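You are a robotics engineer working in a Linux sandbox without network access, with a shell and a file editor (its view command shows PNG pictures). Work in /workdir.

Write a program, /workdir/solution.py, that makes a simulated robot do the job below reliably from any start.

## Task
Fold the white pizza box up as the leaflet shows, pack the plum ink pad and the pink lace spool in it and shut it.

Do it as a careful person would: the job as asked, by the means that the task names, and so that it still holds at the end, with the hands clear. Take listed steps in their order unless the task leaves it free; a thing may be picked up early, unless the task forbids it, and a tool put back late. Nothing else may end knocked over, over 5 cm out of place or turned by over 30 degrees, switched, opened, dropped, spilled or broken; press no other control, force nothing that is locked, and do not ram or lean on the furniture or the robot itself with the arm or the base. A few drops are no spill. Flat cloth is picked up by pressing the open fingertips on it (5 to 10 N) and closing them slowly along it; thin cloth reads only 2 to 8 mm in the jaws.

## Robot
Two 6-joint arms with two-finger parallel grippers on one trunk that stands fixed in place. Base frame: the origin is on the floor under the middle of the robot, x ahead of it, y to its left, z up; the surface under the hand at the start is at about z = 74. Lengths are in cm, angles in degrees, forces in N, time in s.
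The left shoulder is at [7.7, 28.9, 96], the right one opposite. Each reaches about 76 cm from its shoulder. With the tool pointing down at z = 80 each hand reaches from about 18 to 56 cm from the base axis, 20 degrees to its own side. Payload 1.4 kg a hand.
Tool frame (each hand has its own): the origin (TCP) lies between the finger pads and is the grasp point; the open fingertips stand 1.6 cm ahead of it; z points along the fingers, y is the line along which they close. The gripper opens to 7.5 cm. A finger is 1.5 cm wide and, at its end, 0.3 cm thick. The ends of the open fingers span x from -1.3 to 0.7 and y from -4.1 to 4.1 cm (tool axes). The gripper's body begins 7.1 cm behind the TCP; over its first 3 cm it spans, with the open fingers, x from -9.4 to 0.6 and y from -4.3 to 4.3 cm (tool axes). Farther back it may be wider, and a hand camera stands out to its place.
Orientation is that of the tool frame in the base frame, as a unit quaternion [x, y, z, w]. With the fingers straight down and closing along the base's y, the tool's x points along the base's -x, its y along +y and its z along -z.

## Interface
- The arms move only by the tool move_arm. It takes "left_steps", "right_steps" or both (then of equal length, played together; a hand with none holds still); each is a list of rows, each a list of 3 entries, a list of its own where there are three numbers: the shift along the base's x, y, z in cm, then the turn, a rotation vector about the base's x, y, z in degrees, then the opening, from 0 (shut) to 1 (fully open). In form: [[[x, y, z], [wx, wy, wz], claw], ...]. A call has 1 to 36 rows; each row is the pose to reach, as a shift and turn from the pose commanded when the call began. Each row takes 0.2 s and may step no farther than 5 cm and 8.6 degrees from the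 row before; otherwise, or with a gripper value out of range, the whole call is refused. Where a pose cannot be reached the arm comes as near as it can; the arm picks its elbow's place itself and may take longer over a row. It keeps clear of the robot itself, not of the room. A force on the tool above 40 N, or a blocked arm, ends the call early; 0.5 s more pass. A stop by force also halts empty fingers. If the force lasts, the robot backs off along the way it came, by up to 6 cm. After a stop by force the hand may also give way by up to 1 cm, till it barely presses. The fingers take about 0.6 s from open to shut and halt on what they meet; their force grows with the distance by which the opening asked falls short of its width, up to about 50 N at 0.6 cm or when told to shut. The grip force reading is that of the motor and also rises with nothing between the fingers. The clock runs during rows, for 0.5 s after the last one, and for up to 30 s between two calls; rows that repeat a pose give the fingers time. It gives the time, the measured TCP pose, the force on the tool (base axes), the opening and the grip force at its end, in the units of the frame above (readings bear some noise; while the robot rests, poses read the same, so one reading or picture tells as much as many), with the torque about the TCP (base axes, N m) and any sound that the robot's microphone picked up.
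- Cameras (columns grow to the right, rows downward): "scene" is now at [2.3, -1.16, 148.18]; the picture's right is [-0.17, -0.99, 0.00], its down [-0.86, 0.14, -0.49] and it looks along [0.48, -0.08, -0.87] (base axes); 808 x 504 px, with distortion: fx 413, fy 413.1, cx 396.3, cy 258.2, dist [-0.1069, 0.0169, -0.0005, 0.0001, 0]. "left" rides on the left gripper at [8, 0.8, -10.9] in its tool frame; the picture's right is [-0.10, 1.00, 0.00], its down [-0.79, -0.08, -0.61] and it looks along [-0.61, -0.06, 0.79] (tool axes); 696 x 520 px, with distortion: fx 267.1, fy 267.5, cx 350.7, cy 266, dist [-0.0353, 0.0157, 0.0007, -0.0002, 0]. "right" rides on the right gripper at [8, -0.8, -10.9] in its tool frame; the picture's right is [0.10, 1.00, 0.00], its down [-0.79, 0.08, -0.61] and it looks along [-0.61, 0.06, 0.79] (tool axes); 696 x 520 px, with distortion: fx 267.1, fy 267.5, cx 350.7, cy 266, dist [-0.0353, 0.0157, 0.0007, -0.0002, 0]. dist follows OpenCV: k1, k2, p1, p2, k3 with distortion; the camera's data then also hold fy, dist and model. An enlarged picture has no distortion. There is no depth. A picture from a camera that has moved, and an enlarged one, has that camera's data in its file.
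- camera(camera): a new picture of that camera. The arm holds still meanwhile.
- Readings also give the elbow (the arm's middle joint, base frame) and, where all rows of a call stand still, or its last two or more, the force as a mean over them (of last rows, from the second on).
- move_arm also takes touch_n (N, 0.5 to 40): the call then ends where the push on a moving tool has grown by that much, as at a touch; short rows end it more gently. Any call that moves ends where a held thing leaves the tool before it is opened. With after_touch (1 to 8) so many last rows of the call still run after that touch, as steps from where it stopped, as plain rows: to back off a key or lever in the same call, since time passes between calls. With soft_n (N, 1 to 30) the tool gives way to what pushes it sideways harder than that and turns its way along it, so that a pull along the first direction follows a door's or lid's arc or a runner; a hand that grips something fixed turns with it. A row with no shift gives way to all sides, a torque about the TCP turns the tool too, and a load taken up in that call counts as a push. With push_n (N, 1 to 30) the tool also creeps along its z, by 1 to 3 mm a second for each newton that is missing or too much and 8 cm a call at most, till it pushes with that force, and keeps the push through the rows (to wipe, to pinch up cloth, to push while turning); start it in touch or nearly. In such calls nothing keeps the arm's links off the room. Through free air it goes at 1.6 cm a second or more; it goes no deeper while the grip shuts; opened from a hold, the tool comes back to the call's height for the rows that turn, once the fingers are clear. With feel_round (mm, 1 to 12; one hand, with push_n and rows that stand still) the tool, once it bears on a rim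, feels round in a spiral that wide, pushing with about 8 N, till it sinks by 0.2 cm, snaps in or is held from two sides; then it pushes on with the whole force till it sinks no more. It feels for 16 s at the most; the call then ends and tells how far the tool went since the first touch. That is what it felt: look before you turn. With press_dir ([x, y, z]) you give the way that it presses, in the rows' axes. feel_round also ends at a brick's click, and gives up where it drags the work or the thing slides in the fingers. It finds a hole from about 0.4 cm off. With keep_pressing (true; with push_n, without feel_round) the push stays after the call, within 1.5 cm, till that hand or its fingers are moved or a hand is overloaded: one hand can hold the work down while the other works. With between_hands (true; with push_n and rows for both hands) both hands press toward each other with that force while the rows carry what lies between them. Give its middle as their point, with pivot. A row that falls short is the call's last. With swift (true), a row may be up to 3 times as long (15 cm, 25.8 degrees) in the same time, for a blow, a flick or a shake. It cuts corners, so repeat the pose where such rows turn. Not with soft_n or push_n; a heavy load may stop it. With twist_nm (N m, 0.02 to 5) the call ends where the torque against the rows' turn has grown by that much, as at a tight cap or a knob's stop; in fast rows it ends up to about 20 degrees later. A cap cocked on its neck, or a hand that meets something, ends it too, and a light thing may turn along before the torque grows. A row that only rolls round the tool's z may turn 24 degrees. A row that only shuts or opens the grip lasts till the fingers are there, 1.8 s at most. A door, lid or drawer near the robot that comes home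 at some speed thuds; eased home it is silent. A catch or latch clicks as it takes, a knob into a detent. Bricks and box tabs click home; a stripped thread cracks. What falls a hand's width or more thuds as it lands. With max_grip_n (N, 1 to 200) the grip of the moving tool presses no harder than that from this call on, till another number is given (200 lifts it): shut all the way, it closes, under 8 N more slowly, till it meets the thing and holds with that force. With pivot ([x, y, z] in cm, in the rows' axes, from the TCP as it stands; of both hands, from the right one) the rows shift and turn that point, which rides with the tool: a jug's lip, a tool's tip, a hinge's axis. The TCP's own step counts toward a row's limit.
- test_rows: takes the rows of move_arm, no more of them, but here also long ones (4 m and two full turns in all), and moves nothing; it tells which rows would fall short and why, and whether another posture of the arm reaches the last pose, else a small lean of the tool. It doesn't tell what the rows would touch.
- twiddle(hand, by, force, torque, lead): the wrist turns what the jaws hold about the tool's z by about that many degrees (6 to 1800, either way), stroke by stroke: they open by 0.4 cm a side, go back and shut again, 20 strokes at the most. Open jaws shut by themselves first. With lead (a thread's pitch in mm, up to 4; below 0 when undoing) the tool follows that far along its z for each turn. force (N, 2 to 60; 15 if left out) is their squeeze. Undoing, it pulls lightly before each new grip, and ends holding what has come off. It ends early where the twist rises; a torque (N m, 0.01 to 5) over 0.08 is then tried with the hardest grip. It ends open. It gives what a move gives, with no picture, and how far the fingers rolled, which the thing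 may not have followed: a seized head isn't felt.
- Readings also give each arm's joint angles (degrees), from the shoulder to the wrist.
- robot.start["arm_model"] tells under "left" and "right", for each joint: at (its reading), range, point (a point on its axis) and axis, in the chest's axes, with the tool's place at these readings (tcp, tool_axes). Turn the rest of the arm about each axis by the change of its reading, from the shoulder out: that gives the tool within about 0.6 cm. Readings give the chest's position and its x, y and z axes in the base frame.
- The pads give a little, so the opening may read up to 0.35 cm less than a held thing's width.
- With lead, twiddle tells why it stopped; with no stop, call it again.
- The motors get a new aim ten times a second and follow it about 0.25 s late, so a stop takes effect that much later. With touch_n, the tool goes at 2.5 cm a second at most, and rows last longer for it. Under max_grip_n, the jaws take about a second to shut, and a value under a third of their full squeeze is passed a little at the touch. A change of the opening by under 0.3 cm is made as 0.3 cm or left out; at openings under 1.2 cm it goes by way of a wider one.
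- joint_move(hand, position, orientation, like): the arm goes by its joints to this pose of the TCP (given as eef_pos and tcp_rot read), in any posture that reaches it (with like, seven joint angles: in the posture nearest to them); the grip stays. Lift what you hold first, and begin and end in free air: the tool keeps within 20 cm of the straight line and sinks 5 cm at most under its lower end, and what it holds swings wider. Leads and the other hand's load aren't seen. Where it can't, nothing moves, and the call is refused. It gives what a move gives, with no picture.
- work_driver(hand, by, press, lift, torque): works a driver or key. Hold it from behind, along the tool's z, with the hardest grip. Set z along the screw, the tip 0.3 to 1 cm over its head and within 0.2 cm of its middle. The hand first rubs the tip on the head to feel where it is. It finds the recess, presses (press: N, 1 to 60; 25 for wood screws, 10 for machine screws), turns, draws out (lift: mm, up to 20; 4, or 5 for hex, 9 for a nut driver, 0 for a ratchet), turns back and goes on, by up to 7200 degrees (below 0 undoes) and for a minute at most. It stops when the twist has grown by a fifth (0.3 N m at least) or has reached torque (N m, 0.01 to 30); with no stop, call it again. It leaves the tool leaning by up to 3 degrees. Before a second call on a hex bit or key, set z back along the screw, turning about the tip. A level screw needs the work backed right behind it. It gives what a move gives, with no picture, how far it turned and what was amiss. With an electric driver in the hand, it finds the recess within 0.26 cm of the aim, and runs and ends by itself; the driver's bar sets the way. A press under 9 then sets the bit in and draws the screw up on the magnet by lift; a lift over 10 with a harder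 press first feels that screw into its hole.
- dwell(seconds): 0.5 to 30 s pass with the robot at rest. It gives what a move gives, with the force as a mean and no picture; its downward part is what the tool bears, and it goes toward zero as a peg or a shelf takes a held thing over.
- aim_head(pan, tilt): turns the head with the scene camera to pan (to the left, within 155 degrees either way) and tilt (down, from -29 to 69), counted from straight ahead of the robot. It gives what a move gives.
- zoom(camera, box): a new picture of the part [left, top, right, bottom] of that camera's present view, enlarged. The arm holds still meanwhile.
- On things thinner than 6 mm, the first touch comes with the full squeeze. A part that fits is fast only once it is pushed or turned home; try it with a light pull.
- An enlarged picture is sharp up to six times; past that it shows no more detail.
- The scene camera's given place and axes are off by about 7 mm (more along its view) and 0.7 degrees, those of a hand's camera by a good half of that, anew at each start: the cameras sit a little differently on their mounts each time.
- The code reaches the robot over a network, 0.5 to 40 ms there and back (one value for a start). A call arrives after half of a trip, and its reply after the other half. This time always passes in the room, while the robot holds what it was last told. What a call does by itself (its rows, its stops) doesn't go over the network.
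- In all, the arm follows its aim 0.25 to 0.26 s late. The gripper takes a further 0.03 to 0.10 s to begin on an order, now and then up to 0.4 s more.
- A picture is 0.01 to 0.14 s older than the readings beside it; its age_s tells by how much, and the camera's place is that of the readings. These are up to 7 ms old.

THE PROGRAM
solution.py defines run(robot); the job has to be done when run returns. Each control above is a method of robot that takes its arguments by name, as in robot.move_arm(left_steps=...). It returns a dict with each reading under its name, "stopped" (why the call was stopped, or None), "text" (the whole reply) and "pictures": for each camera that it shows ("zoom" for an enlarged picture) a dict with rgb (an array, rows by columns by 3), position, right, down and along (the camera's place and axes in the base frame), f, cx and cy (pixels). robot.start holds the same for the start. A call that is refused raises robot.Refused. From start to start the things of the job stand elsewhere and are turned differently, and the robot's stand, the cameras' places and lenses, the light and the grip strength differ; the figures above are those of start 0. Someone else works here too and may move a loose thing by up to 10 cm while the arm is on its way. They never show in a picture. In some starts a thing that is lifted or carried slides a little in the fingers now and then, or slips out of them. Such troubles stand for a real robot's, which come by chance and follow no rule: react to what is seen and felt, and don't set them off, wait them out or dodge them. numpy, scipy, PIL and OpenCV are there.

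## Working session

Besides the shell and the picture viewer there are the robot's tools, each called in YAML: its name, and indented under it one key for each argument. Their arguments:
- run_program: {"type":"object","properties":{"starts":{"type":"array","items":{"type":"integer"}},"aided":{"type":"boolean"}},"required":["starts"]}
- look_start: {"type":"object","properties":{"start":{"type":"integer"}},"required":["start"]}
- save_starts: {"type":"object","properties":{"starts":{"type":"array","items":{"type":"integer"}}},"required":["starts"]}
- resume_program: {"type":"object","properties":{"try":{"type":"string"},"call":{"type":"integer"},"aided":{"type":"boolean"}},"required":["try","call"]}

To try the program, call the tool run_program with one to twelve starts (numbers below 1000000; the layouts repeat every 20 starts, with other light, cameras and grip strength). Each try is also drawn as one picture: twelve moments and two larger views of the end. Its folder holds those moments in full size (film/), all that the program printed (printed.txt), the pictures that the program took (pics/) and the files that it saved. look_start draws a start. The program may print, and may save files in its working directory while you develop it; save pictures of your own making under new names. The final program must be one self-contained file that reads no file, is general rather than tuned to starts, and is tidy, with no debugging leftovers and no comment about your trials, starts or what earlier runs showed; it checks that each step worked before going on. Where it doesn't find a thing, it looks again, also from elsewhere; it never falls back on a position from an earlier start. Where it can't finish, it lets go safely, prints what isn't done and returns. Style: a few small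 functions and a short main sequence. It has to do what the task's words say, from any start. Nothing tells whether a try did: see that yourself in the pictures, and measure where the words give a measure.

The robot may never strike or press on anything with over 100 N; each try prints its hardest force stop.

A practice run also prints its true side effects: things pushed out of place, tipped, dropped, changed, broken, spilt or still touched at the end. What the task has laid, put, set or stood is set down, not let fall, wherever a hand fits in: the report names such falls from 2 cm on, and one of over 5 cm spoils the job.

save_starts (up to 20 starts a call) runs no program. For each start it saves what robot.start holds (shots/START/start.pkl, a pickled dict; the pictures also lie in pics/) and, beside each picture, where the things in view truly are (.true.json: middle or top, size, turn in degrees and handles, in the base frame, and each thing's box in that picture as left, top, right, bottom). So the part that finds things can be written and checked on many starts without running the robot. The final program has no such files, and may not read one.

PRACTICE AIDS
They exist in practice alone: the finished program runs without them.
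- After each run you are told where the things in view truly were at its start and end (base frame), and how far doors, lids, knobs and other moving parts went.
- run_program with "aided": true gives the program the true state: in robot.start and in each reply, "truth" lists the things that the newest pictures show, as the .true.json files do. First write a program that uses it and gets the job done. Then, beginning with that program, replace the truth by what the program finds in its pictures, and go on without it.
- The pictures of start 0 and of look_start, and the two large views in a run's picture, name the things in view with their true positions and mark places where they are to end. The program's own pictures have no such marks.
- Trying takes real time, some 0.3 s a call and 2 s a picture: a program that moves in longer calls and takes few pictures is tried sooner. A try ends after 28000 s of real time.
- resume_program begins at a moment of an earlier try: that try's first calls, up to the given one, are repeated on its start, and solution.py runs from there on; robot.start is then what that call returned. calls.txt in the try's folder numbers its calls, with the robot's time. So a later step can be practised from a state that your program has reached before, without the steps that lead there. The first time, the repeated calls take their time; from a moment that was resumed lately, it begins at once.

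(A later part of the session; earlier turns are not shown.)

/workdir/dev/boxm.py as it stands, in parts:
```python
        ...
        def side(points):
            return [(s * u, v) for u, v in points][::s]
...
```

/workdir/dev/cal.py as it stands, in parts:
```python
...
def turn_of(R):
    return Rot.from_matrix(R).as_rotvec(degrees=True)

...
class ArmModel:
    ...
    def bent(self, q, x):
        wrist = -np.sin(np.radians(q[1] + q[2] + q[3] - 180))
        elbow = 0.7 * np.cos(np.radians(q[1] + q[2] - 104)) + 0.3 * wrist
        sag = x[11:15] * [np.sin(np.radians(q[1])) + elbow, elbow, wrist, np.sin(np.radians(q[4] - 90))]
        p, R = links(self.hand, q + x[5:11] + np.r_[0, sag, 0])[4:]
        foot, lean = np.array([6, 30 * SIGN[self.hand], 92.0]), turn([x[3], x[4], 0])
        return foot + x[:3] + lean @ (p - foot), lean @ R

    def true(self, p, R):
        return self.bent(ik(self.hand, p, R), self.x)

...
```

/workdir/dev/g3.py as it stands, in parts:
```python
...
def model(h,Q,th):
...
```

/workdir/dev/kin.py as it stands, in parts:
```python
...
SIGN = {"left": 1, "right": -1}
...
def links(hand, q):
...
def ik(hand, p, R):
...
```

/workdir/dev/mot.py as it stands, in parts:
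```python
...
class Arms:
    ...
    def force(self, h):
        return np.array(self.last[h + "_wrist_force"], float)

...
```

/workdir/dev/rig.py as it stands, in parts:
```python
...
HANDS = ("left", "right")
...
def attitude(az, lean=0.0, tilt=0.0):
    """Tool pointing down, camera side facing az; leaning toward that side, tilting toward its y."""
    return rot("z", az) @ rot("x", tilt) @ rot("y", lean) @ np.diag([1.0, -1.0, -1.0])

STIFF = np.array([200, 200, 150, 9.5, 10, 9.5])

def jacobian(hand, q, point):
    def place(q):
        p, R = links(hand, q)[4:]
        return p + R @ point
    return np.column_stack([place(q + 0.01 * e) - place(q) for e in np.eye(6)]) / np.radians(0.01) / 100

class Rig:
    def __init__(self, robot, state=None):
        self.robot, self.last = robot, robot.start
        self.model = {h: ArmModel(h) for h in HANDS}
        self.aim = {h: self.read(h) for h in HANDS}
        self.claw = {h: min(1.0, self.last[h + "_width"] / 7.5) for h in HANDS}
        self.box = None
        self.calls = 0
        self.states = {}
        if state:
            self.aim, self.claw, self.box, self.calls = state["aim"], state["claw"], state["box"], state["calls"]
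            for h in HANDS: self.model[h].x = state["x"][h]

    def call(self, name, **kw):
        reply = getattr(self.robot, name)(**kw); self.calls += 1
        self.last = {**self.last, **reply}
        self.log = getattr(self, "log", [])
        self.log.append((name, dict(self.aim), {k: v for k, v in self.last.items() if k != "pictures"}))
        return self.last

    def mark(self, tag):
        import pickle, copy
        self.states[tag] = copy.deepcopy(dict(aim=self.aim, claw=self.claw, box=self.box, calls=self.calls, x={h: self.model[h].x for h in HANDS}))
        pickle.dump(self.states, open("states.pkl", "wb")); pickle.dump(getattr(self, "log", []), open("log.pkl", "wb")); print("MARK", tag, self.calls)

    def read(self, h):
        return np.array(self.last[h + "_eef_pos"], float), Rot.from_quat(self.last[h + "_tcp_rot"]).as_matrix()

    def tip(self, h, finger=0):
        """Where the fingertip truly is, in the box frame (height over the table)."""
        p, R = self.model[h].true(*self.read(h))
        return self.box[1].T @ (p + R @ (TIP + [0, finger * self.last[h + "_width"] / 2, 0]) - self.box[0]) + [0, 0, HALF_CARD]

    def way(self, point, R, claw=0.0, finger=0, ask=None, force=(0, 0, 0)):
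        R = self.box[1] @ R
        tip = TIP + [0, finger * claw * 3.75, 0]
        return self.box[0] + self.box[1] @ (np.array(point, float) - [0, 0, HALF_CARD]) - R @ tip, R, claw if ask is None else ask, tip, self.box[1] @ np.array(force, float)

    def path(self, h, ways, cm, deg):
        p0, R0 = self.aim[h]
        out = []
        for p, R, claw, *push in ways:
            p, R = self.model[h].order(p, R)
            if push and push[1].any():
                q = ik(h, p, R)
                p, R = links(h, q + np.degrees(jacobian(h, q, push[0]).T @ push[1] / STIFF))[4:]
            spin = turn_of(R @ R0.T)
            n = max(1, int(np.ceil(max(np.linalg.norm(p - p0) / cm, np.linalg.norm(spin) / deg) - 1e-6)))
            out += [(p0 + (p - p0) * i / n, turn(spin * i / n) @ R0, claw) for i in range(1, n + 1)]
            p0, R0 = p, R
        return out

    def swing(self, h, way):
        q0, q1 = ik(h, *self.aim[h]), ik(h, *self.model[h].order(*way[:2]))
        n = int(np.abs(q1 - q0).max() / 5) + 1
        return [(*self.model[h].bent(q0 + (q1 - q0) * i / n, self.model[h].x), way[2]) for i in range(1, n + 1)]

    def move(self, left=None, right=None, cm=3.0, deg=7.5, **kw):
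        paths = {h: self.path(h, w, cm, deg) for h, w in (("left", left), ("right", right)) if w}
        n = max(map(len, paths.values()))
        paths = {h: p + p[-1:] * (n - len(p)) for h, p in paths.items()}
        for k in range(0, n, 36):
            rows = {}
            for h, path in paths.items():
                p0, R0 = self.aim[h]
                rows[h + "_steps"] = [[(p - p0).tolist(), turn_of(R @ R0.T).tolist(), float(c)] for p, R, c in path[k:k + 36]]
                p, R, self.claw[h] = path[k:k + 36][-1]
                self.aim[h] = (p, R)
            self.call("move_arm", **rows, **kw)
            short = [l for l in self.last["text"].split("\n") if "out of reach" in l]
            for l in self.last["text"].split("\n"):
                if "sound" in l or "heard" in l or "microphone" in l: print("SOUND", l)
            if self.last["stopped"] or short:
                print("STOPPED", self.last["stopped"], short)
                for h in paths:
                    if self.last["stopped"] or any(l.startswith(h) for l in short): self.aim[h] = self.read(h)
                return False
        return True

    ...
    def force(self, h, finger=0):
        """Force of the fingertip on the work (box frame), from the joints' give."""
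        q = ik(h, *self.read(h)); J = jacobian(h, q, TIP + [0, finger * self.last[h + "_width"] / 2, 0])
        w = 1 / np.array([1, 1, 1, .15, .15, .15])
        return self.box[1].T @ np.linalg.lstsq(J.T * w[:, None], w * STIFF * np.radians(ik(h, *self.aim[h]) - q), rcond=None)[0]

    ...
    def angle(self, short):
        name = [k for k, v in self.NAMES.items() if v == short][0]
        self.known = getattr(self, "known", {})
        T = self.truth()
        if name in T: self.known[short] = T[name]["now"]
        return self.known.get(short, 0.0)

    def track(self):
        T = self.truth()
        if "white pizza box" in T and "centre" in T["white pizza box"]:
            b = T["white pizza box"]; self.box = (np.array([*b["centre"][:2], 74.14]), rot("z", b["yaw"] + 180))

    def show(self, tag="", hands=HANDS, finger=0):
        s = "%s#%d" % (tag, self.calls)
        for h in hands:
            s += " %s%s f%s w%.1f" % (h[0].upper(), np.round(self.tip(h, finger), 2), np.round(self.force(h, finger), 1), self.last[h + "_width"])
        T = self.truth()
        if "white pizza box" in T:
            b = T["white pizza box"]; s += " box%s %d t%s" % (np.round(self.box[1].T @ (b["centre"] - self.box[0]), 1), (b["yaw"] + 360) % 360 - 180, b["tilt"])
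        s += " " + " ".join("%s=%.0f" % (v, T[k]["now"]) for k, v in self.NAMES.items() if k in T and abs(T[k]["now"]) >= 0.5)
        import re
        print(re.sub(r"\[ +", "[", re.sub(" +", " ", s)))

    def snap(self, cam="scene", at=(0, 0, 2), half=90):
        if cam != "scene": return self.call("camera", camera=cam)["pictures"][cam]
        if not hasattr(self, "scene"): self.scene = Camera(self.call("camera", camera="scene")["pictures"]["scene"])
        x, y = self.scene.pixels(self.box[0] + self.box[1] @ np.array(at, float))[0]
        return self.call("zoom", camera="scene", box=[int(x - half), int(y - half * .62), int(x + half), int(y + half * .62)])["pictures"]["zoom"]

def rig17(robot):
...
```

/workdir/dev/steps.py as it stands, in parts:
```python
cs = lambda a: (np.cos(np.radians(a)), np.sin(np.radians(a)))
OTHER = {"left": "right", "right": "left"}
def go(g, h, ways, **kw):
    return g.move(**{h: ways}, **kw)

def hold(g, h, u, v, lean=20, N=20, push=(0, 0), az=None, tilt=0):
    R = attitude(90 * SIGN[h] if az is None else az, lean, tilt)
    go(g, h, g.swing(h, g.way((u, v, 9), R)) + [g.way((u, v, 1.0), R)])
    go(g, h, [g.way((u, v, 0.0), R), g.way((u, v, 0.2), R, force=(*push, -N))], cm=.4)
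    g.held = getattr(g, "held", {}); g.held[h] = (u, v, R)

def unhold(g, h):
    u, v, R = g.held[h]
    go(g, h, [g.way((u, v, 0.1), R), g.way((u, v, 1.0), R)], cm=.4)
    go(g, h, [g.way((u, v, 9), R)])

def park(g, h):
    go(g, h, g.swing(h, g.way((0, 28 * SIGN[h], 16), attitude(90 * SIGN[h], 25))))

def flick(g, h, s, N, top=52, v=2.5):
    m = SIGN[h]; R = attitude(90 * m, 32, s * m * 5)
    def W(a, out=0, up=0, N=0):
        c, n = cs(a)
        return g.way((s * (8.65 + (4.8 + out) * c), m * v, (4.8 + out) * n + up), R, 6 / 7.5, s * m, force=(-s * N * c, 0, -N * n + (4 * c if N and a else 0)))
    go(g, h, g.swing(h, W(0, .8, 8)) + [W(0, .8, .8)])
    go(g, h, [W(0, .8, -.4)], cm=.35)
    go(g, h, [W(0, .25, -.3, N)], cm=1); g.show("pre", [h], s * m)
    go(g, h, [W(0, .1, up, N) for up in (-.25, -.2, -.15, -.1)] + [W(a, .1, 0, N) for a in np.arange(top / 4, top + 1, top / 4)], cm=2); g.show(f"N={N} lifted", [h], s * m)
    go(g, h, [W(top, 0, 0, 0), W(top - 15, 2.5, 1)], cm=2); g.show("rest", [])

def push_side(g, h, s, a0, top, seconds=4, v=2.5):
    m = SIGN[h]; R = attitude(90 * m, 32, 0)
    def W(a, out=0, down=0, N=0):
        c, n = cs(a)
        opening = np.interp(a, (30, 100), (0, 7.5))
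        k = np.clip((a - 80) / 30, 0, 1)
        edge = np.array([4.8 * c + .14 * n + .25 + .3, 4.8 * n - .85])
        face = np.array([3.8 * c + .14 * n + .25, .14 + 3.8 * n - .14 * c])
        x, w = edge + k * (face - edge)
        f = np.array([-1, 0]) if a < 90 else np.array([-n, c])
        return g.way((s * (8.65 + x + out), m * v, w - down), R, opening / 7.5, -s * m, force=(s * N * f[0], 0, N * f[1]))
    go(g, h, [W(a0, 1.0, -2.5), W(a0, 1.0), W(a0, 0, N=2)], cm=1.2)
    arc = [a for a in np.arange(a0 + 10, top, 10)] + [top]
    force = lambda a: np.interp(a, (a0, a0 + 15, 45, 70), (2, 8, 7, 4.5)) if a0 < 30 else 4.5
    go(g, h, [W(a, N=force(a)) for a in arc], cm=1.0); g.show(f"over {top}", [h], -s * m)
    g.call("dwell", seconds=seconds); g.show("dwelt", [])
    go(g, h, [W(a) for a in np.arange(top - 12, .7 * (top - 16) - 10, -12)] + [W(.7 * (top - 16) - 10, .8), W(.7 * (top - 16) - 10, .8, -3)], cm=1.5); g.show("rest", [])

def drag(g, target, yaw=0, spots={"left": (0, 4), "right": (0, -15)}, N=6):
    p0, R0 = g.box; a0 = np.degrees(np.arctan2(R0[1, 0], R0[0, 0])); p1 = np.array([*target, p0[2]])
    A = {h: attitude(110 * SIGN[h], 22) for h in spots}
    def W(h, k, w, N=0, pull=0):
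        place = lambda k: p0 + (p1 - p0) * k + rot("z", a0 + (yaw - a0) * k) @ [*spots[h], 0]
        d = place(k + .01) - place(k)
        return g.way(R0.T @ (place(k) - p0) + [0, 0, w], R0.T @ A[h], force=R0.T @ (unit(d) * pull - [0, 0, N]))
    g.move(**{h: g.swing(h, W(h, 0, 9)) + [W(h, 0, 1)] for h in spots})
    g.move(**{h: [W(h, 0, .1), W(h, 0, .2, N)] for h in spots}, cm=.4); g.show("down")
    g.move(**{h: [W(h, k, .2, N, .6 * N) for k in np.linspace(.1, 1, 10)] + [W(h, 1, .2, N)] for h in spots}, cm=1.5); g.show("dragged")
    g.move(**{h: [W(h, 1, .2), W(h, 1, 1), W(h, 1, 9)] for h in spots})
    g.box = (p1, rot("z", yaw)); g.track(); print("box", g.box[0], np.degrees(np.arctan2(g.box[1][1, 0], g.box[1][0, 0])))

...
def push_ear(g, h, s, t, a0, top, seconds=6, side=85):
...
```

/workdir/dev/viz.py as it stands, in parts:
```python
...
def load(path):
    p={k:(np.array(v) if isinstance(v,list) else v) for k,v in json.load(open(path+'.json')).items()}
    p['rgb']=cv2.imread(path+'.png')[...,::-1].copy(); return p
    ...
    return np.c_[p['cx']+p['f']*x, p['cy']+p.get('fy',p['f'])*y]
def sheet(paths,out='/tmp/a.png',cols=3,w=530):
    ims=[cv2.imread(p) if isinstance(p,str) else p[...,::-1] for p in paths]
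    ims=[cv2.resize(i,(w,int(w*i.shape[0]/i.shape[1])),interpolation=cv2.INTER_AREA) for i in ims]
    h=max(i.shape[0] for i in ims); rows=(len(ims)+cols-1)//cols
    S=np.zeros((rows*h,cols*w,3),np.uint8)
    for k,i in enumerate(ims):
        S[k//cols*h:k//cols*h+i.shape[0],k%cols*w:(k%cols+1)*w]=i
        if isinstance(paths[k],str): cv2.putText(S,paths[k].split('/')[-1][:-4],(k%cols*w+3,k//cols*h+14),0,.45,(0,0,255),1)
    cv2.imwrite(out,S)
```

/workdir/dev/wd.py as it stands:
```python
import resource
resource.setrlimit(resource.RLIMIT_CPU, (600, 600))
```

```bash
cd /workdir
python3 - <<'EOF'
s=open('/workdir/dev/rig.py').read()
s=s.replace("STIFF = np.array([200, 200, 150, 9.5, 10, 9.5])","STIFF = np.array([200, 200, 150, 9.5, 10, 9.5])\nFLEX = np.array([1000, 1300, 600, 70, 90, 90])")
s=s.replace("jacobian(h, q, push[0]).T @ push[1] / STIFF))","jacobian(h, q, push[0]).T @ push[1] * (1 / STIFF + 1 / FLEX)))")
s=s.replace('''        p, R = self.model[h].true(*self.read(h))
        return self.box''','''        q = ik(h, *self.read(h))
        p, R = self.model[h].bent(q - (ik(h, *self.aim[h]) - q) * STIFF / FLEX, self.model[h].x)
        return self.box''')
s=s.replace('''                for h in paths:
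                    if self.last["stopped"] or any''','''                for h in HANDS:
                    if self.last["stopped"] or any''')
open('/workdir/dev/rig.py','w').write(s)
s=open('/workdir/dev/steps.py').read()
a=s.index('def flick'); b=s.index('def push_side')
s=s[:a]+'''def flick(g, h, s, N, top=50, v=3, step=4):
    m = SIGN[h]; R = attitude(90 * m, 32, s * m * 5)
    def W(a, out=0, up=0, N=0, down=0):
        c, n = cs(a); T = min(4, a / 3) if N else 0
        return g.way((s * (8.65 + (4.8 + out) * c), m * v, (4.8 + out) * n + up), R, 6 / 7.5, s * m, force=(-s * (N * c + T * n), 0, T * c - N * n - down))
    go(g, h, g.swing(h, W(0, .8, 8)) + [W(0, .8, .8)])
    go(g, h, [W(0, .6, -.1), W(0, .6, -.1, 0, 2)], cm=.35)
    go(g, h, [W(0, .1, -.1, n, 2) for n in np.linspace(1, N, 7)], cm=1); g.show("pre", [h], s * m)
    go(g, h, [W(a, .1, 0, np.interp(a, (30, 55), (N, 5))) for a in np.arange(0, top + 1, step)], cm=2); g.show(f"N={N} lifted", [h], s * m)
    go(g, h, [W(top, 0, 0, 0), W(top - 15, 2.5, 1)], cm=2); g.show("rest", [])

'''+s[b:]
open('/workdir/dev/steps.py','w').write(s)
EOF
cat > dev/e23.py <<'EOF'
def run(robot):
    g = rig17(robot); g.expect = {}
    drag(g, (40.5, 6), N=5)
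    for s, name, h, spot, tilt in ((-1, "near", "right", (5, 2), 14), (1, "far", "left", (-2.5, -2), 6)):
        o = OTHER[h]
        hold(g, o, *spot, N=14, push=(3 * s, 0), tilt=tilt, lean=28); g.show("held", [o]); g.mark("held" + name)
        for N in (10, 12):
            g.track(); flick(g, h, s, N)
            if g.angle(name) > 6: break
        else: return
        g.track(); push_side(g, h, s, g.angle(name), 140, 8, v=3); g.expect[name] = 84
        park(g, h); unhold(g, o); park(g, o); g.track()
    g.snap(half=130); g.mark("sides")
    for h, t, tag in (("left", 1, "F"), ("right", -1, "B")):
        hold(g, OTHER[h], 0, -11 * t, N=8); g.track()
        for s, name in ((1, "f"), (-1, "n")):
            push_ear(g, h, s, t, g.angle(name + tag + "e") - 5, 142, side=g.angle("far" if s > 0 else "near"))
        park(g, h); unhold(g, OTHER[h]); park(g, OTHER[h]); g.mark("ears" + tag); g.track()
    g.snap(half=130); g.snap("left"); g.snap("right")
EOF
timeout 120 python3 dev/mk.py e23.py 006_start17 ready
```

```text
resume call 4
dry ok, rows 632
flick:429<run:495 {'arms': (2.0, '')}
hold:410<run:493 {'rbox': (0.6, 'near back ear/1')}
flick:428<run:495 {'arms': (1.6, '')}
flick:429<run:495 {'arms': (0.5, '')}
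flick:430<run:495 {'arms': (1.1, '')}
push_side:446<run:498 {'arms': (2.0, '')}
unhold:415<run:499 {'rbox': (0.7, 'near/1')}
```

resume_program:
  try: "006_start17"
  call: 4
  aided: true

```text
start 17: the program ran to its end; ended at 97 s after 31 calls; force stops 1, the hardest at 40 N; side effects: kit box is still touched; picture: runs/034_start17/film.png
truly, at the start (base frame, cm): white pizza box middle [36.2, 5.1, 74.1], turned 178.0 degrees; plum ink pad middle [47.3, 34.3, 74.8], turned -69.0 degrees; white pizza box inside top [36.2, 4.9, 74.3], turned 178.0 degrees; pink lace spool middle [47.8, -30.7, 74.9], turned -83.0 degrees; white pizza box wall top middle [36.7, 18.2, 74.1], turned to -0.0 degrees (shut 90.0, open 0.0); white pizza box front wall middle [36.6, 15.4, 74.1], turned to -0.0 degrees (shut 90.0, open 0.0); white pizza box inner wall middle [36.8, 20.9, 74.1], turned to 0.0 degrees (shut 90.0, open 0.0); white pizza box lid middle [35.5, -15.0, 74.1], turned to 0.0 degrees (shut 90.0, open 0.0); white pizza box back wall middle [35.8, -5.2, 74.1], turned to -0.0 degrees (shut 90.0, open 0.0); white pizza box right lid wing middle [25.4, -14.9, 74.1], turned to 0.0 degrees (shut 90.0, open 0.0); white pizza box right back ear middle [24.8, -4.8, 74.1], turned to 0.0 degrees (shut 90.0, open 0.0); white pizza box right front ear middle [25.5, 16.0, 74.1], turned to -0.0 degrees (shut 90.0, open 0.0); white pizza box left front ear middle [47.6, 15.2, 74.1], turned to -0.0 degrees (shut 90.0, open 0.0); white pizza box lid flap middle [35.1, -24.3, 74.1], turned to 0.0 degrees (shut 90.0, open 0.0); white pizza box left lid wing middle [45.5, -15.7, 74.1], turned to 0.0 degrees (shut 90.0, open 0.0); white pizza box left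 back ear middle [46.9, -5.6, 74.1], turned to 0.0 degrees (shut 90.0, open 0.0)
truly, at the end (base frame, cm): white pizza box middle [38.4, 6.1, 74.1], turned -179.0 degrees; plum ink pad middle [47.3, 34.3, 74.8], turned -69.0 degrees; white pizza box inside top [38.4, 5.9, 74.3], turned -179.0 degrees; pink lace spool middle [47.8, -30.7, 74.9], turned -83.0 degrees; white pizza box right side middle [29.4, 6.0, 76.5], turned to 82.1 degrees (shut 90.0, open 0.0); white pizza box back wall middle [38.5, -4.2, 74.1], turned to 0.0 degrees (shut 90.0, open 0.0); white pizza box front wall middle [38.2, 16.4, 74.2], turned to 0.0 degrees (shut 90.0, open 0.0); white pizza box left side middle [49.4, 6.2, 74.2], turned to 0.0 degrees (shut 90.0, open 0.0); white pizza box left front ear middle [49.3, 16.7, 74.2], turned to 0.0 degrees (shut 90.0, open 0.0); white pizza box right back ear middle [29.5, -4.3, 76.5], turned to -1.1 degrees (shut 90.0, open 0.0); white pizza box wall top middle [38.2, 19.1, 74.2], turned to -0.0 degrees (shut 90.0, open 0.0); white pizza box inner wall middle [38.2, 21.8, 74.2], turned to 0.0 degrees (shut 90.0, open 0.0); white pizza box right front ear middle [29.2, 16.5, 76.5], turned to -1.1 degrees (shut 90.0, open 0.0); white pizza box left back ear middle [49.5, -4.0, 74.2], turned to 0.1 degrees (shut 90.0, open 0.0); white pizza box lid middle [38.6, -14.0, 74.1], turned to -0.0 degrees (shut 90.0, open 0.0); white pizza box right lid wing middle [28.6, -14.5, 74.2], turned to 0.1 degrees (shut 90.0, open 0.0)
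truly, parts that move: white pizza box wall top turns from 90 (shut) to 0 (open) degrees: -0 at the start, -0 to -0 on the way, -0 at the end; white pizza box front wall turns from 90 (shut) to 0 (open) degrees: -0 at the start, -0 to 0.1 on the way, 0 at the end; white pizza box inner wall turns from 90 (shut) to 0 (open) degrees: 0 at the start, 0 to 0 on the way, 0 at the end; white pizza box lid turns from 90 (shut) to 0 (open) degrees: 0 at the start, 0 to 0 on the way, -0 at the end; white pizza box back wall turns from 90 (shut) to 0 (open) degrees: -0 at the start, -0 to -0 on the way, 0 at the end; white pizza box right lid wing turns from 90 (shut) to 0 (open) degrees: 0 at the start, 0 to 0.1 on the way, 0.1 at the end; white pizza box right back ear turns from 90 (shut) to 0 (open) degrees: 0 at the start, -10.6 to 0 on the way, -1.1 at the end; white pizza box right front ear turns from 90 (shut) to 0 (open) degrees: -0 at the start, -10.7 to -0 on the way, -1.1 at the end
down#6 L[0.1 4.01 0.28] f[0.2 -0.4 -7. ] w0.0 R[-0.1 -14.89 0.37] f[0.4 0.3 -7.9] w0.0 box[0. 0. -0.] -2 t0 
dragged#7 L[3.44 5.17 0.22] f[1.2 -0.5 -7.8] w0.0 R[3.48 -14.15 0.34] f[1.8 0.7 -9.6] w0.0 box[2.8 0.8 -0. ] -1 t0 
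box [39.1   5.8  74.14] -1.0000000000000029
held#10 L[4.85 1.97 -0.05] f[-3. 1.1 -11.8] w0.0 box[0. 0. -0.] -1 t0 
MARK heldnear 10
pre#13 R[-13.6 -3.43 0.02] f[10.2 2.9 -7.2] w6.1 box[-0.1 -0. -0. ] -1 t0 
N=10 lifted#14 R[-8.19 -2.59 4.09] f[1.4 -0.3 0.9] w6.0 box[-0.1 -0. -0. ] -1 t0 near=15
rest#15 box[-0.1 -0. -0. ] -1 t0 near=15
over 140#17 R[-5.75 -2.85 2.95] f[2.7 0.5 -5.1] w7.4 box[0.1 0. -0. ] -1 t0 near=138 nFe=-6 nBe=-6
dwelt#18 box[0.1 0. -0. ] -1 t0 near=140 nFe=-11 nBe=-11
rest#19 box[0.1 0. -0. ] -1 t0 near=82 nFe=-1 nBe=-1
held#25 R[-2.35 -2.09 0.11] f[2.6 -0.6 -13.1] w0.0 box[0. 0. -0.] -1 t0 near=82 nFe=-1 nBe=-1
MARK heldfar 25
pre#28 L[13.85 2.79 -0.11] f[-10.6 0.6 -1.2] w6.1 box[0. 0. -0.] -1 t0 near=82 nFe=-1 nBe=-1
STOPPED stopped in row 4 (right hand): the force on the tool passed its limit at 40 N (the readings are from after the stop); the commanded pose is now the measured one []
N=10 lifted#29 L[13.73 2.94 0.06] f[0. 0. 0.] w6.0 box[-0.3 -0. -0. ] 0 t0 far=1 near=82 nFe=-1 nBe=-1
rest#30 box[-0.3 0.1 -0. ] 0 t0 far=1 near=82 nFe=-1 nBe=-1
pre#33 L[9.49 1.92 -0.02] f[-7.4 2.3 -4.9] w6.0 box[0. 0. -0.] 0 t0 near=82 nFe=-1 nBe=-1
N=12 lifted#34 L[4.07 4.6 2.02] f[0.7 1.5 5. ] w6.0 box[-0.4 0.2 -0. ] 1 t0 near=82 nFe=-1 nBe=-1
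STOPPED None ['left hand out of reach, approached as far as the arm can: row 2 (row 2: the arm would meet the other arm; short by 0.8 cm and 2.0 degrees)']
rest#35 box[-0.4 0.2 -0. ] 1 t0 near=82 nFe=-1 nBe=-1
```

```bash
cd /workdir; cat > /tmp/k.py <<'EOF'
import sys,pickle,numpy as np
D='/workdir/dev/'
G={'STATE':None}; exec(''.join(open(D+f).read()+'\n' for f in ['kin.py','boxm.py','cal.py','rig.py']),G); globals().update(G)
import matplotlib; matplotlib.use('Agg'); import matplotlib.pyplot as plt
fig,ax=plt.subplots(2,3,figsize=(15,9))
rows=[]
for run in ('029','030','032','033','034'):
    for name,aim,r in pickle.load(open(f'/workdir/runs/{run}_start17/log.pkl','rb')):
        if name!='move_arm' or r['stopped'] or 'out of reach' in r['text']: continue
        for h in HANDS:
            p,R=np.array(r[h+'_eef_pos']),Rot.from_quat(r[h+'_tcp_rot']).as_matrix(); q=ik(h,p,R); dq=np.radians(ik(h,*aim[h])-q)
            Jv=jacobian(h,q,np.zeros(3)); Jw=np.column_stack([np.radians(turn_of(links(h,q+.01*e)[5]@links(h,q)[5].T))/np.radians(.01) for e in np.eye(6)])
            tau=-(Jv.T@r[h+'_wrist_force']+Jw.T@r[h+'_moment'])
            if np.abs(dq).max()<.6 and not(run=='033' and len(rows) and h=='left' and abs(dq[1])>0.03 and abs(tau[1])<4): rows.append((h=='left',*dq,*tau))
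A=np.array(rows)
for j,a in enumerate(ax.ravel()):
    a.scatter(np.degrees(A[:,1+j]),A[:,7+j],c=A[:,0],s=10,cmap='coolwarm'); x=np.array([A[:,1+j].min(),A[:,1+j].max()]); a.plot(np.degrees(x),x*STIFF[j]); a.grid(); a.set_title('j%d'%(j+1))
plt.tight_layout(); plt.savefig('/tmp/a.png',dpi=75)
EOF
python3 /tmp/k.py 2>&1 | tail -3
```

```text
    import matplotlib; matplotlib.use('Agg'); import matplotlib.pyplot as plt
    ^^^^^^^^^^^^^^^^^
ModuleNotFoundError: No module named 'matplotlib'
```

View /tmp/a.png

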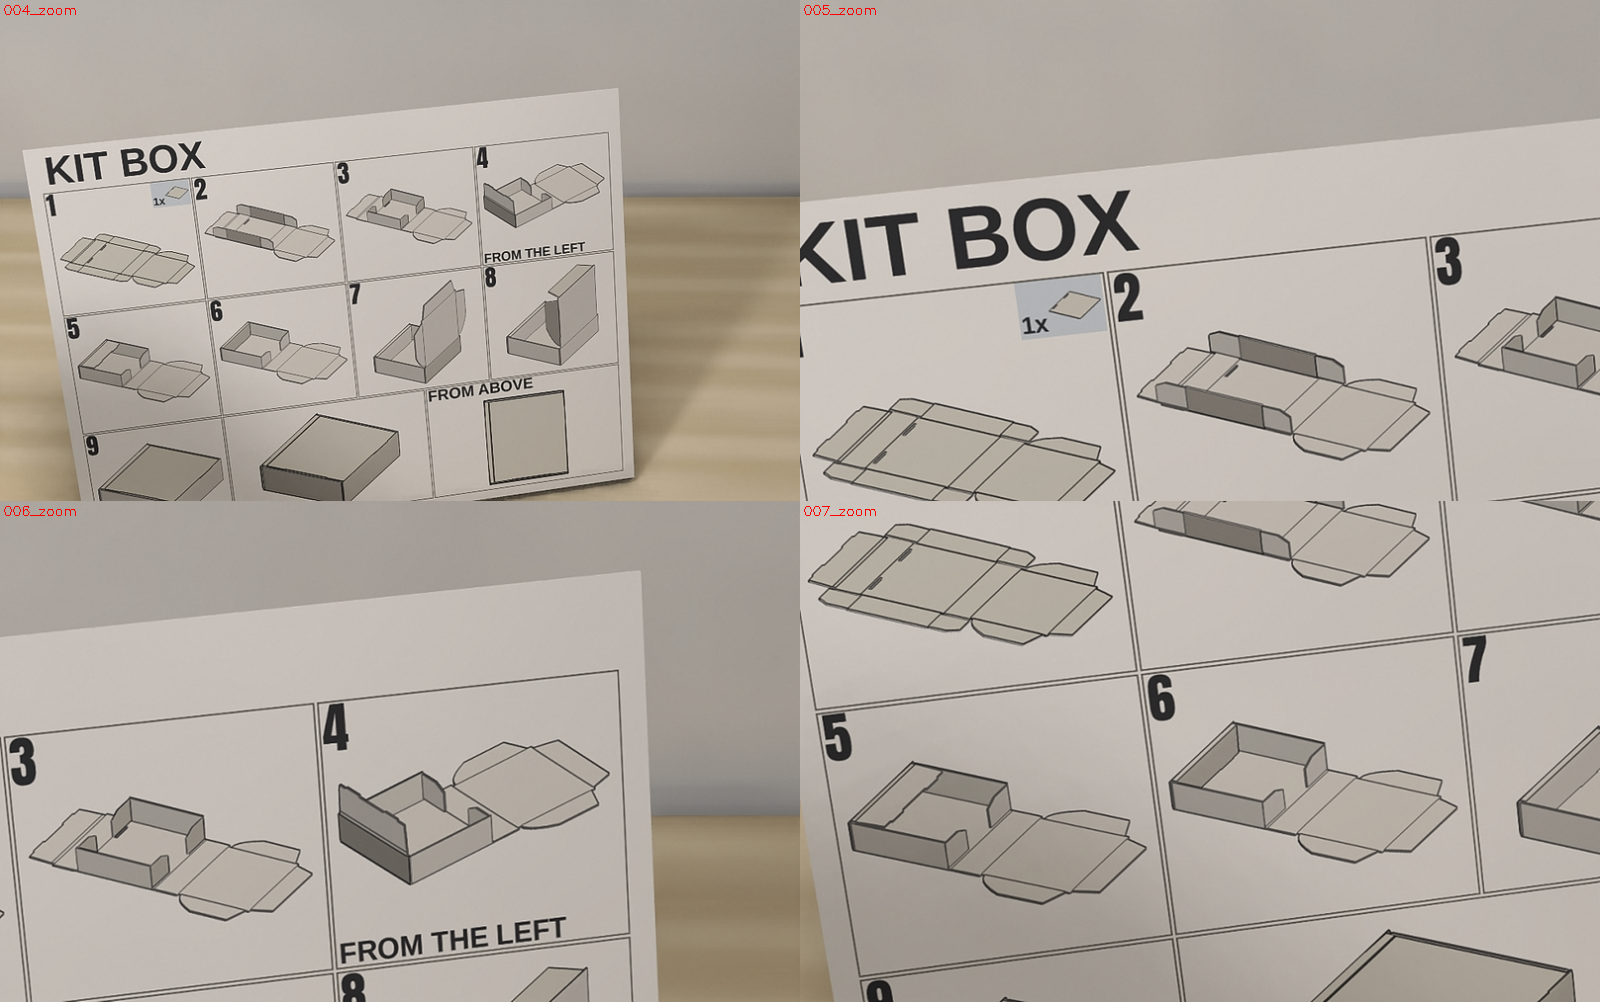

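```bash
cd /workdir; python3 - <<'EOF'
s=open('/tmp/k.py').read()
s=s.replace("import matplotlib; matplotlib.use('Agg'); import matplotlib.pyplot as plt\n","").replace("fig,ax=plt.subplots(2,3,figsize=(15,9))\n","")
s=s[:s.index("for j,a in enumerate")]+'''
for j in range(6):
    x,y=np.degrees(A[:,1+j]),A[:,7+j]; ed=np.linspace(x.min(),x.max()+1e-6,10); out=[]
    for a,b in zip(ed,ed[1:]):
        k=(x>=a)&(x<b)
        if k.sum(): out.append('%.2f:%.1f~%.1f'%(np.median(x[k]),np.median(y[k]),y[k].std()))
    print('j%d'%(j+1),' '.join(out))
'''
open('/tmp/k.py','w').write(s)
EOF
python3 /tmp/k.py
```

```text
j1 -0.88:-5.3~0.7 -0.64:-3.7~0.5 -0.41:-1.5~0.9 -0.29:-1.5~1.0 -0.03:-0.1~0.6 0.13:0.3~0.6 0.25:1.1~0.6 0.52:0.2~1.0 0.77:1.8~0.9
j2 -0.71:-0.9~1.6 -0.26:-0.4~1.4 0.15:0.2~2.1 0.87:5.9~1.9 1.36:8.7~1.9 2.05:14.3~1.1 2.09:14.4~0.3 2.87:17.4~0.4 3.48:7.3~3.3
j3 -1.08:-6.3~0.8 -0.60:-3.7~2.1 -0.31:-0.8~1.2 -0.02:0.3~1.2 0.37:0.5~2.2 0.71:4.8~2.4 1.18:8.9~2.0 1.31:8.9~1.4 1.81:4.2~2.1
j4 -14.03:-3.5~0.5 -13.63:-3.6~0.0 -10.16:-2.7~0.3 -6.31:-1.6~0.4 -4.55:-1.0~0.5 -0.92:-0.4~0.5 0.14:0.1~0.6 2.75:0.6~0.6 5.24:1.2~0.5
j5 -1.27:0.0~0.2 0.12:-0.0~0.2 1.36:0.4~0.1 3.84:0.9~0.2 5.98:0.2~0.5 7.07:1.6~0.1 8.33:0.1~0.9 9.67:2.1~0.0 12.31:2.6~0.2
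j6 -5.04:-0.8~0.1 -3.84:-0.9~0.2 -3.52:-0.6~0.1 -2.56:-0.4~0.1 -2.20:-0.4~0.1 -1.33:-0.3~0.1 -0.55:-0.1~0.1 0.11:-0.1~0.1 0.60:-0.0~0.1
```

```bash
cd /workdir
python3 - <<'EOF'
s=open('/workdir/dev/rig.py').read()
s=s.replace("STIFF = np.array([200, 200, 150, 9.5, 10, 9.5])\nFLEX = np.array([1000, 1300, 600, 70, 90, 90])","STIFF = np.array([330, 345, 360, 14, 12, 10])\nFLEX = np.array([1600, 2100, 1100, 105, 115, 100])")
s=s.replace('''" %s%s f%s w%.1f" % (h[0].upper(), np.round(self.tip(h, finger), 2), np.round(self.force(h, finger), 1), self''','''" %s%s f%s|%.0f w%.1f" % (h[0].upper(), np.round(self.tip(h, finger), 2), np.round(self.force(h, finger), 1), np.linalg.norm(self.last[h + "_wrist_force"]), self''')
open('/workdir/dev/rig.py','w').write(s)
s=open('/workdir/dev/steps.py').read()
a=s.index('def flick'); b=s.index('def drag')
s=s[:a]+'''UP = np.array([0, 0, 1.0])

def facing(az, lean, tilt, d):
    """Attitude with the body tilted toward d, and the finger on that side."""
    outer = int(np.sign(attitude(az)[:, 1] @ d))
    return attitude(az, lean, outer * tilt), outer

def flick(g, h, hinge, d, L, az, N, top=44, step=4, lean=32):
    hinge, d = np.array([*hinge, 0.0]), np.array([*d, 0.0]); R, outer = facing(az, lean, 5, d)
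    def W(a, out=0, up=0, H=0, down=0):
        c, n = cs(a); T = np.interp(a, (0, 13, 40), (0, 29, 41)) / L if H else 0
        return g.way(hinge + d * (L + out) * c + UP * ((L + out) * n + up), R, 6 / 7.5, outer, force=-d * H + UP * ((T - H * n) / c - down))
    go(g, h, g.swing(h, W(0, .8, 8)) + [W(0, .8, .8)])
    go(g, h, [W(0, .6, -.1), W(0, .6, -.1, 0, 3)], cm=.35)
    go(g, h, [W(0, .1, -.1, n, 3) for n in np.linspace(1, N, 7)], cm=1); g.show("pre", [h], outer)
    go(g, h, [W(a, .1, 0, N * (1 + a / 100)) for a in np.arange(0, top + 1, step)], cm=2); g.show(f"N={N} lifted", HANDS, outer)
    go(g, h, [W(top, 0, 0, N / 2), W(top, 0, 0, 0), W(top - 15, 2.5, 1)], cm=2); g.show("rest", [])

def push_wall(g, h, hinge, d, L, az, a0, top, seconds=4, lean=32):
    hinge, d = np.array([*hinge, 0.0]), np.array([*d, 0.0]); R, outer = facing(az, lean, 0, d)
    def W(a, out=0, down=0, N=0):
        c, n = cs(a)
        opening = np.interp(a, (30, 100), (0, 7.5))
        k = np.clip((a - 80) / 30, 0, 1)
        edge = np.array([L * c + .14 * n + .25 + .3, L * n - min(.85, L * n - .15)])
        face = np.array([(L - 1) * c + .14 * n + .25, .14 + (L - 1) * n - .14 * c])
        x, w = edge + k * (face - edge)
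        f = -d if a < 90 else -d * n + UP * c
        return g.way(hinge + d * (x + out) + UP * (w - down), R, opening / 7.5, -outer, force=N * f)
    go(g, h, [W(a0, 1.0, -2.5), W(a0, 1.0), W(a0, 0, N=3)], cm=1.2)
    arc = [a for a in np.arange(a0 + 10, top, 10)] + [top]
    force = lambda a: (np.interp(a, (a0, a0 + 15, 45, 70), (3, 11, 10, 6.5)) if a0 < 30 else 6.5) * 4.8 / L
    go(g, h, [W(a, N=force(a)) for a in arc], cm=1.0); g.show(f"over {top}", [h], -outer)
    g.call("dwell", seconds=seconds); g.show("dwelt", [])
    go(g, h, [W(a) for a in np.arange(top - 12, .7 * (top - 16) - 10, -12)] + [W(.7 * (top - 16) - 10, .8), W(.7 * (top - 16) - 10, .8, -3)], cm=1.5); g.show("rest", [])

def roll_front(g, a0, u=-1, lean=20):
    h, d = "left", np.array([0, 1.0, 0])
    def W(v, w, opening, tilt, f=(0, 0)):
        R, outer = facing(180, lean, tilt, d)
        return g.way((u, v, w), R, opening / 7.5, -outer, force=(0, *f))
    def rising(a, out=0, up=0, N=0):
        c, n = cs(a)
        return W(7.9 + 10.05 * c + .14 * n + .35 + out, max(10.05 * n - 1.0, .3) + up, np.interp(a, (20, 60), (0, 6)), 12, (-N, 0))
    def curling(b, r=3.5):
        (c1, n1), (c, n) = cs(b / 2), cs(b)
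        return np.array([7.9 - .68 * n1 - r * n + .14 * c, .14 + 4.82 + .68 * c1 + r * c + .14 * n]), 8 * np.array([-c, -n])
    go(g, h, [rising(a0, 1, 3), rising(a0, 1), rising(a0, 0, N=2)], cm=1.2)
    go(g, h, [rising(a, N=np.interp(a, (a0, a0 + 15, 45, 70), (2, 7, 5, 3.5))) for a in np.linspace(a0 + 6, 90, 12)], cm=1.2); g.show("up", [h], -1)
    go(g, h, [W(*(curling(b)[0] + [.25, 0]), 7, 12 + b / 7, curling(b)[1] * .8) for b in np.arange(10, 101, 10)], cm=1.2); g.show("over", [h], -1); g.mark("over")
    for b in (100, 115, 130, 145, 160, 170):
        (v, w), f = curling(b); tilt = np.interp(b, (100, 145, 170), (26, 14, 0))
        go(g, h, [W(v, w, (8.1 - v) / cs(tilt)[0], tilt, (0, min(f[1] * .8, 0)))] * 3, cm=.6); g.show(f"b={b}", [h], -1)
    go(g, h, [W(7.08 - .4, 1.3, 1.7, 0)] * 2); g.show("pinch", [h], -1)
    go(g, h, [g.way((u, 7.56, 1.3), facing(180, lean, 0, d)[0], 0)] * 6, max_grip_n=25); g.show("pinched", [h], -1)
    go(g, h, [g.way((u, 7.56, w), facing(180, lean, 0, d)[0], .4) for w in (1.3, 1.3, 1.3, 1.3, 12)]); g.show("released", [])

'''+s[b:]
open('/workdir/dev/steps.py','w').write(s)
EOF
cat > dev/e25.py <<'EOF'
def run(robot):
    g = rig17(robot); g.expect = {}
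    drag(g, (41, 6), N=7)
    for s, name, h, spot, tilt in ((-1, "near", "right", (5, 2), 14), (1, "far", "left", (-2.5, -2), 6)):
        o = OTHER[h]; at = ((s * 8.65, 3 * SIGN[h]), (s, 0), 4.8, 90 * SIGN[h])
        hold(g, o, *spot, N=19, push=(6 * s, 0), tilt=tilt, lean=28); g.show("held", [o]); g.mark("held" + name)
        for N in (13, 15):
            g.track(); flick(g, h, *at, N)
            if g.angle(name) > 6: break
        else: return
        g.track(); push_wall(g, h, *at, g.angle(name), 140, 8); g.expect[name] = 84
        park(g, h); unhold(g, o); park(g, o); g.track()
    g.snap(half=130); g.mark("sides")
    for h, t, tag in (("left", 1, "F"), ("right", -1, "B")):
        hold(g, OTHER[h], 0, -11 * t, N=10); g.track()
        for s, name in ((1, "f"), (-1, "n")):
            push_ear(g, h, s, t, g.angle(name + tag + "e") - 5, 142, side=g.angle("far" if s > 0 else "near"))
        park(g, h); unhold(g, OTHER[h]); park(g, OTHER[h]); g.mark("ears" + tag); g.track()
    g.snap(half=130)
    if min(g.angle("fFe"), g.angle("nFe")) < 60 and "RUN" in g.last.get("text", "") + "RUN"[:3 * (g.angle("fFe") != 15)]: return
    g.expect.update({f"{a} {b} ear": 82 for a in ("far", "near") for b in ("front", "back")})
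    hold(g, "right", 0, -5, N=16, push=(0, 4), lean=25); g.track(); g.mark("heldfront")
    flick(g, "left", (-1, 7.9), (0, 1), 10.05, 180, 9, top=30, step=2.5, lean=25); g.mark("front15")
    g.track(); roll_front(g, g.angle("front") + .5 * g.angle("top") + .45 * g.angle("inner"))
    park(g, "left"); g.snap(half=130); g.mark("rolled")
EOF
timeout 120 python3 dev/mk.py e25.py 006_start17 ready
```

```text
resume call 4
dry ok, rows 800
flick:436<run:523 {'arms': (0.5, '')}
flick:437<run:523 {'arms': (1.6, '')}
flick:435<run:523 {'arms': (1.7, '')}
flick:436<run:523 {'arms': (-0.5, '')}
flick:437<run:523 {'arms': (-0.0, '')}
push_wall:453<run:526 {'arms': (1.9, '')}
hold:410<run:537 {'rbox': (0.3, 'near back ear/1')}
```

```bash
cd /workdir; sed -i 's/(5, 2), 14), (1, "far", "left", (-2.5, -2), 6)/(5, 2.5), 14), (1, "far", "left", (-3, -2.5), 7)/; s/3 \* SIGN\[h\]), (s, 0)/3.7 * SIGN[h]), (s, 0)/' dev/e25.py;  timeout 120 python3 dev/mk.py e25.py 006_start17 ready
```

```text
resume call 4
dry ok, rows 801
flick:436<run:523 {'arms': (1.4, '')}
flick:437<run:523 {'arms': (2.0, '')}
flick:436<run:523 {'arms': (0.9, '')}
flick:437<run:523 {'arms': (1.1, '')}
hold:410<run:537 {'rbox': (0.3, 'near back ear/1')}
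```

resume_program:
  try: "006_start17"
  call: 4
  aided: true

```text
start 17: the program ran to its end; ended at 48 s after 16 calls; force stops 0; side effects: kit box is still touched; picture: runs/035_start17/film.png
truly, at the start (base frame, cm): white pizza box middle [36.2, 5.1, 74.1], turned 178.0 degrees; plum ink pad middle [47.3, 34.3, 74.8], turned -69.0 degrees; white pizza box inside top [36.2, 4.9, 74.3], turned 178.0 degrees; pink lace spool middle [47.8, -30.7, 74.9], turned -83.0 degrees; white pizza box wall top middle [36.7, 18.2, 74.1], turned to -0.0 degrees (shut 90.0, open 0.0); white pizza box front wall middle [36.6, 15.4, 74.1], turned to -0.0 degrees (shut 90.0, open 0.0); white pizza box inner wall middle [36.8, 20.9, 74.1], turned to 0.0 degrees (shut 90.0, open 0.0); white pizza box lid middle [35.5, -15.0, 74.1], turned to 0.0 degrees (shut 90.0, open 0.0); white pizza box back wall middle [35.8, -5.2, 74.1], turned to -0.0 degrees (shut 90.0, open 0.0); white pizza box right lid wing middle [25.4, -14.9, 74.1], turned to 0.0 degrees (shut 90.0, open 0.0); white pizza box right back ear middle [24.8, -4.8, 74.1], turned to 0.0 degrees (shut 90.0, open 0.0); white pizza box right front ear middle [25.5, 16.0, 74.1], turned to -0.0 degrees (shut 90.0, open 0.0); white pizza box left front ear middle [47.6, 15.2, 74.1], turned to -0.0 degrees (shut 90.0, open 0.0); white pizza box lid flap middle [35.1, -24.3, 74.1], turned to 0.0 degrees (shut 90.0, open 0.0); white pizza box left lid wing middle [45.5, -15.7, 74.1], turned to 0.0 degrees (shut 90.0, open 0.0); white pizza box left back ear middle [46.9, -5.6, 74.1], turned to 0.0 degrees (shut 90.0, open 0.0)
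truly, at the end (base frame, cm): white pizza box middle [41.6, 6.0, 74.1], turned -174.0 degrees; plum ink pad middle [47.3, 34.3, 74.8], turned -69.0 degrees; white pizza box inside top [41.6, 5.8, 74.3], turned -174.0 degrees; pink lace spool middle [47.8, -30.7, 74.9], turned -83.0 degrees; white pizza box right side middle [30.6, 4.9, 74.1], turned to -0.0 degrees (shut 90.0, open 0.0); white pizza box left side middle [52.6, 7.1, 74.2], turned to 0.0 degrees (shut 90.0, open 0.0); white pizza box front wall middle [40.6, 16.3, 74.2], turned to 0.0 degrees (shut 90.0, open 0.0); white pizza box right back ear middle [31.7, -5.4, 74.2], turned to 0.0 degrees (shut 90.0, open 0.0); white pizza box left front ear middle [51.5, 17.6, 74.2], turned to 0.0 degrees (shut 90.0, open 0.0); white pizza box wall top middle [40.3, 19.0, 74.2], turned to -0.0 degrees (shut 90.0, open 0.0); white pizza box inner wall middle [40.0, 21.7, 74.2], turned to -0.0 degrees (shut 90.0, open 0.0); white pizza box back wall middle [42.7, -4.3, 74.2], turned to 0.0 degrees (shut 90.0, open 0.0); white pizza box left back ear middle [53.7, -3.1, 74.2], turned to 0.0 degrees (shut 90.0, open 0.0); white pizza box right front ear middle [29.6, 15.3, 74.2], turned to 0.0 degrees (shut 90.0, open 0.0); white pizza box right lid wing middle [33.7, -15.4, 74.2], turned to 0.1 degrees (shut 90.0, open 0.0); white pizza box lid middle [43.7, -14.0, 74.2], turned to -0.0 degrees (shut 90.0, open 0.0)
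truly, parts that move: white pizza box wall top turns from 90 (shut) to 0 (open) degrees: -0 at the start, -0 to -0 on the way, -0 at the end; white pizza box front wall turns from 90 (shut) to 0 (open) degrees: -0 at the start, -0 to -0 on the way, 0 at the end; white pizza box inner wall turns from 90 (shut) to 0 (open) degrees: 0 at the start, 0 to 0 on the way, -0 at the end; white pizza box lid turns from 90 (shut) to 0 (open) degrees: 0 at the start, 0 to 0 on the way, -0 at the end; white pizza box back wall turns from 90 (shut) to 0 (open) degrees: -0 at the start, -0 to -0 on the way, 0 at the end; white pizza box right lid wing turns from 90 (shut) to 0 (open) degrees: 0 at the start, 0 to 0.1 on the way, 0.1 at the end; white pizza box right back ear turns from 90 (shut) to 0 (open) degrees: 0 at the start, 0 to 0 on the way, 0 at the end; white pizza box right front ear turns from 90 (shut) to 0 (open) degrees: -0 at the start, -0 to -0 on the way, 0 at the end
down#6 L[0.06 3.94 0.35] f[0.9 -1. -11.1]|8 w0.0 R[-0.01 -14.92 0.41] f[0.7 1. -12.4]|14 w0.0 box[0. 0. -0.] -2 t0 
dragged#7 L[4.27 5.25 0.27] f[1.3 -1.2 -10.7]|10 w0.0 R[4.68 -14.12 0.36] f[1.5 1.2 -12.9]|14 w0.0 box[3.5 0.8 -0. ] -1 t0 
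box [39.7   5.8  74.14] -1.0000000000000029
held#10 L[4.89 2.45 0.06] f[-6.1 1.1 -16.7]|22 w0.0 box[0. 0. -0.] -1 t0 
MARK heldnear 10
pre#13 R[-13.58 -4.19 0.02] f[13.1 5.1 -12.6]|18 w6.1 box[-0.1 -0. -0. ] -1 t0 
N=13 lifted#14 L[5.14 2.79 0.03] f[-6.6 -0. -17.7]|24 w0.0 R[-3.51 -3.35 5.04] f[-2.3 -3.1 6.1]|3 w6.0 box[0.9 0. -0. ] 3 t0 
rest#15 box[0.8 0. -0. ] 3 t0 
pre#18 R[-13.71 -4.22 0.01] f[15.4 4.9 -12.1]|21 w6.1 box[0. 0.1 -0. ] 3 t0 
N=15 lifted#19 L[4.84 2.79 0.02] f[-7.1 -0.8 -19.1]|25 w0.0 R[-1.68 -3.56 5.9 ] f[-1.4 -1.8 3. ]|3 w6.0 box[1.1 0.1 -0. ] 6 t0 
rest#20 box[1.1 0.1 -0. ] 6 t0
```

```bash
cd /workdir
XS='(36,39,42)' YS='(6,)' timeout 500 python3 dev/fmap.py 'hold(g,"left",6.5,.5,N=19,push=(-6,0),tilt=10,lean=40); flick(g,"right",(-8.65,-.5),(-1,0),4.8,-90,13,lean=40)' 'hold(g,"left",7.5,.5,N=19,push=(-6,0),tilt=14,lean=38); flick(g,"right",(-8.65,-.5),(-1,0),4.8,-90,13,lean=38)' 'hold(g,"left",7.5,3.5,N=19,push=(-6,0),tilt=14,lean=38); flick(g,"right",(-8.65,2.5),(-1,0),4.8,-90,13,lean=38)' 'hold(g,"right",-6.5,-.5,N=19,push=(6,0),tilt=10,lean=38); flick(g,"left",(8.65,.5),(1,0),4.8,90,13,lean=38)' 'hold(g,"right",-6.5,-.5,N=19,push=(6,0),tilt=10,lean=38); push_wall(g,"left",(8.65,.5),(1,0),4.8,90,20,140,lean=38)' 'hold(g,"left",3,1,N=16,push=(-4,0),tilt=6,lean=35); push_wall(g,"right",(-8.65,-1),(-1,0),4.8,-90,20,140,lean=38)' | grep -v x=
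```

```text
hold(g,"left",6.5,.5,N=19,push=(-6,0),tilt=10,lean=40); flick(g,"right",(-8.65,-.5),(-1,0),4.8,-90,13,lean=40)
y=  6  43  2.7  2.3 |  37  5.7  2.0 |  30  8.7  1.8
hold(g,"left",7.5,.5,N=19,push=(-6,0),tilt=14,lean=38); flick(g,"right",(-8.65,-.5),(-1,0),4.8,-90,13,lean=38)
y=  6  33  2.7  4.2 |  26  5.7  4.0 |  17  8.7  3.8
hold(g,"left",7.5,3.5,N=19,push=(-6,0),tilt=14,lean=38); flick(g,"right",(-8.65,2.5),(-1,0),4.8,-90,13,lean=38)
y=  6  31  2.7  4.4 |  24  5.7  4.1 |  16  8.7  3.9
hold(g,"right",-6.5,-.5,N=19,push=(6,0),tilt=10,lean=38); flick(g,"left",(8.65,.5),(1,0),4.8,90,13,lean=38)
y=  6  32  7.0  3.7 |  26  9.9  3.6 |  18  9.9  3.5
hold(g,"right",-6.5,-.5,N=19,push=(6,0),tilt=10,lean=38); push_wall(g,"left",(8.65,.5),(1,0),4.8,90,20,140,lean=38)
y=  6  45  7.0  8.8 |  38  9.9  8.6 |  29  9.9  8.5
hold(g,"left",3,1,N=16,push=(-4,0),tilt=6,lean=35); push_wall(g,"right",(-8.65,-1),(-1,0),4.8,-90,20,140,lean=38)
y=  6  41  0.5  3.6 |  45  3.6  3.5 |  41  6.6  3.5
```

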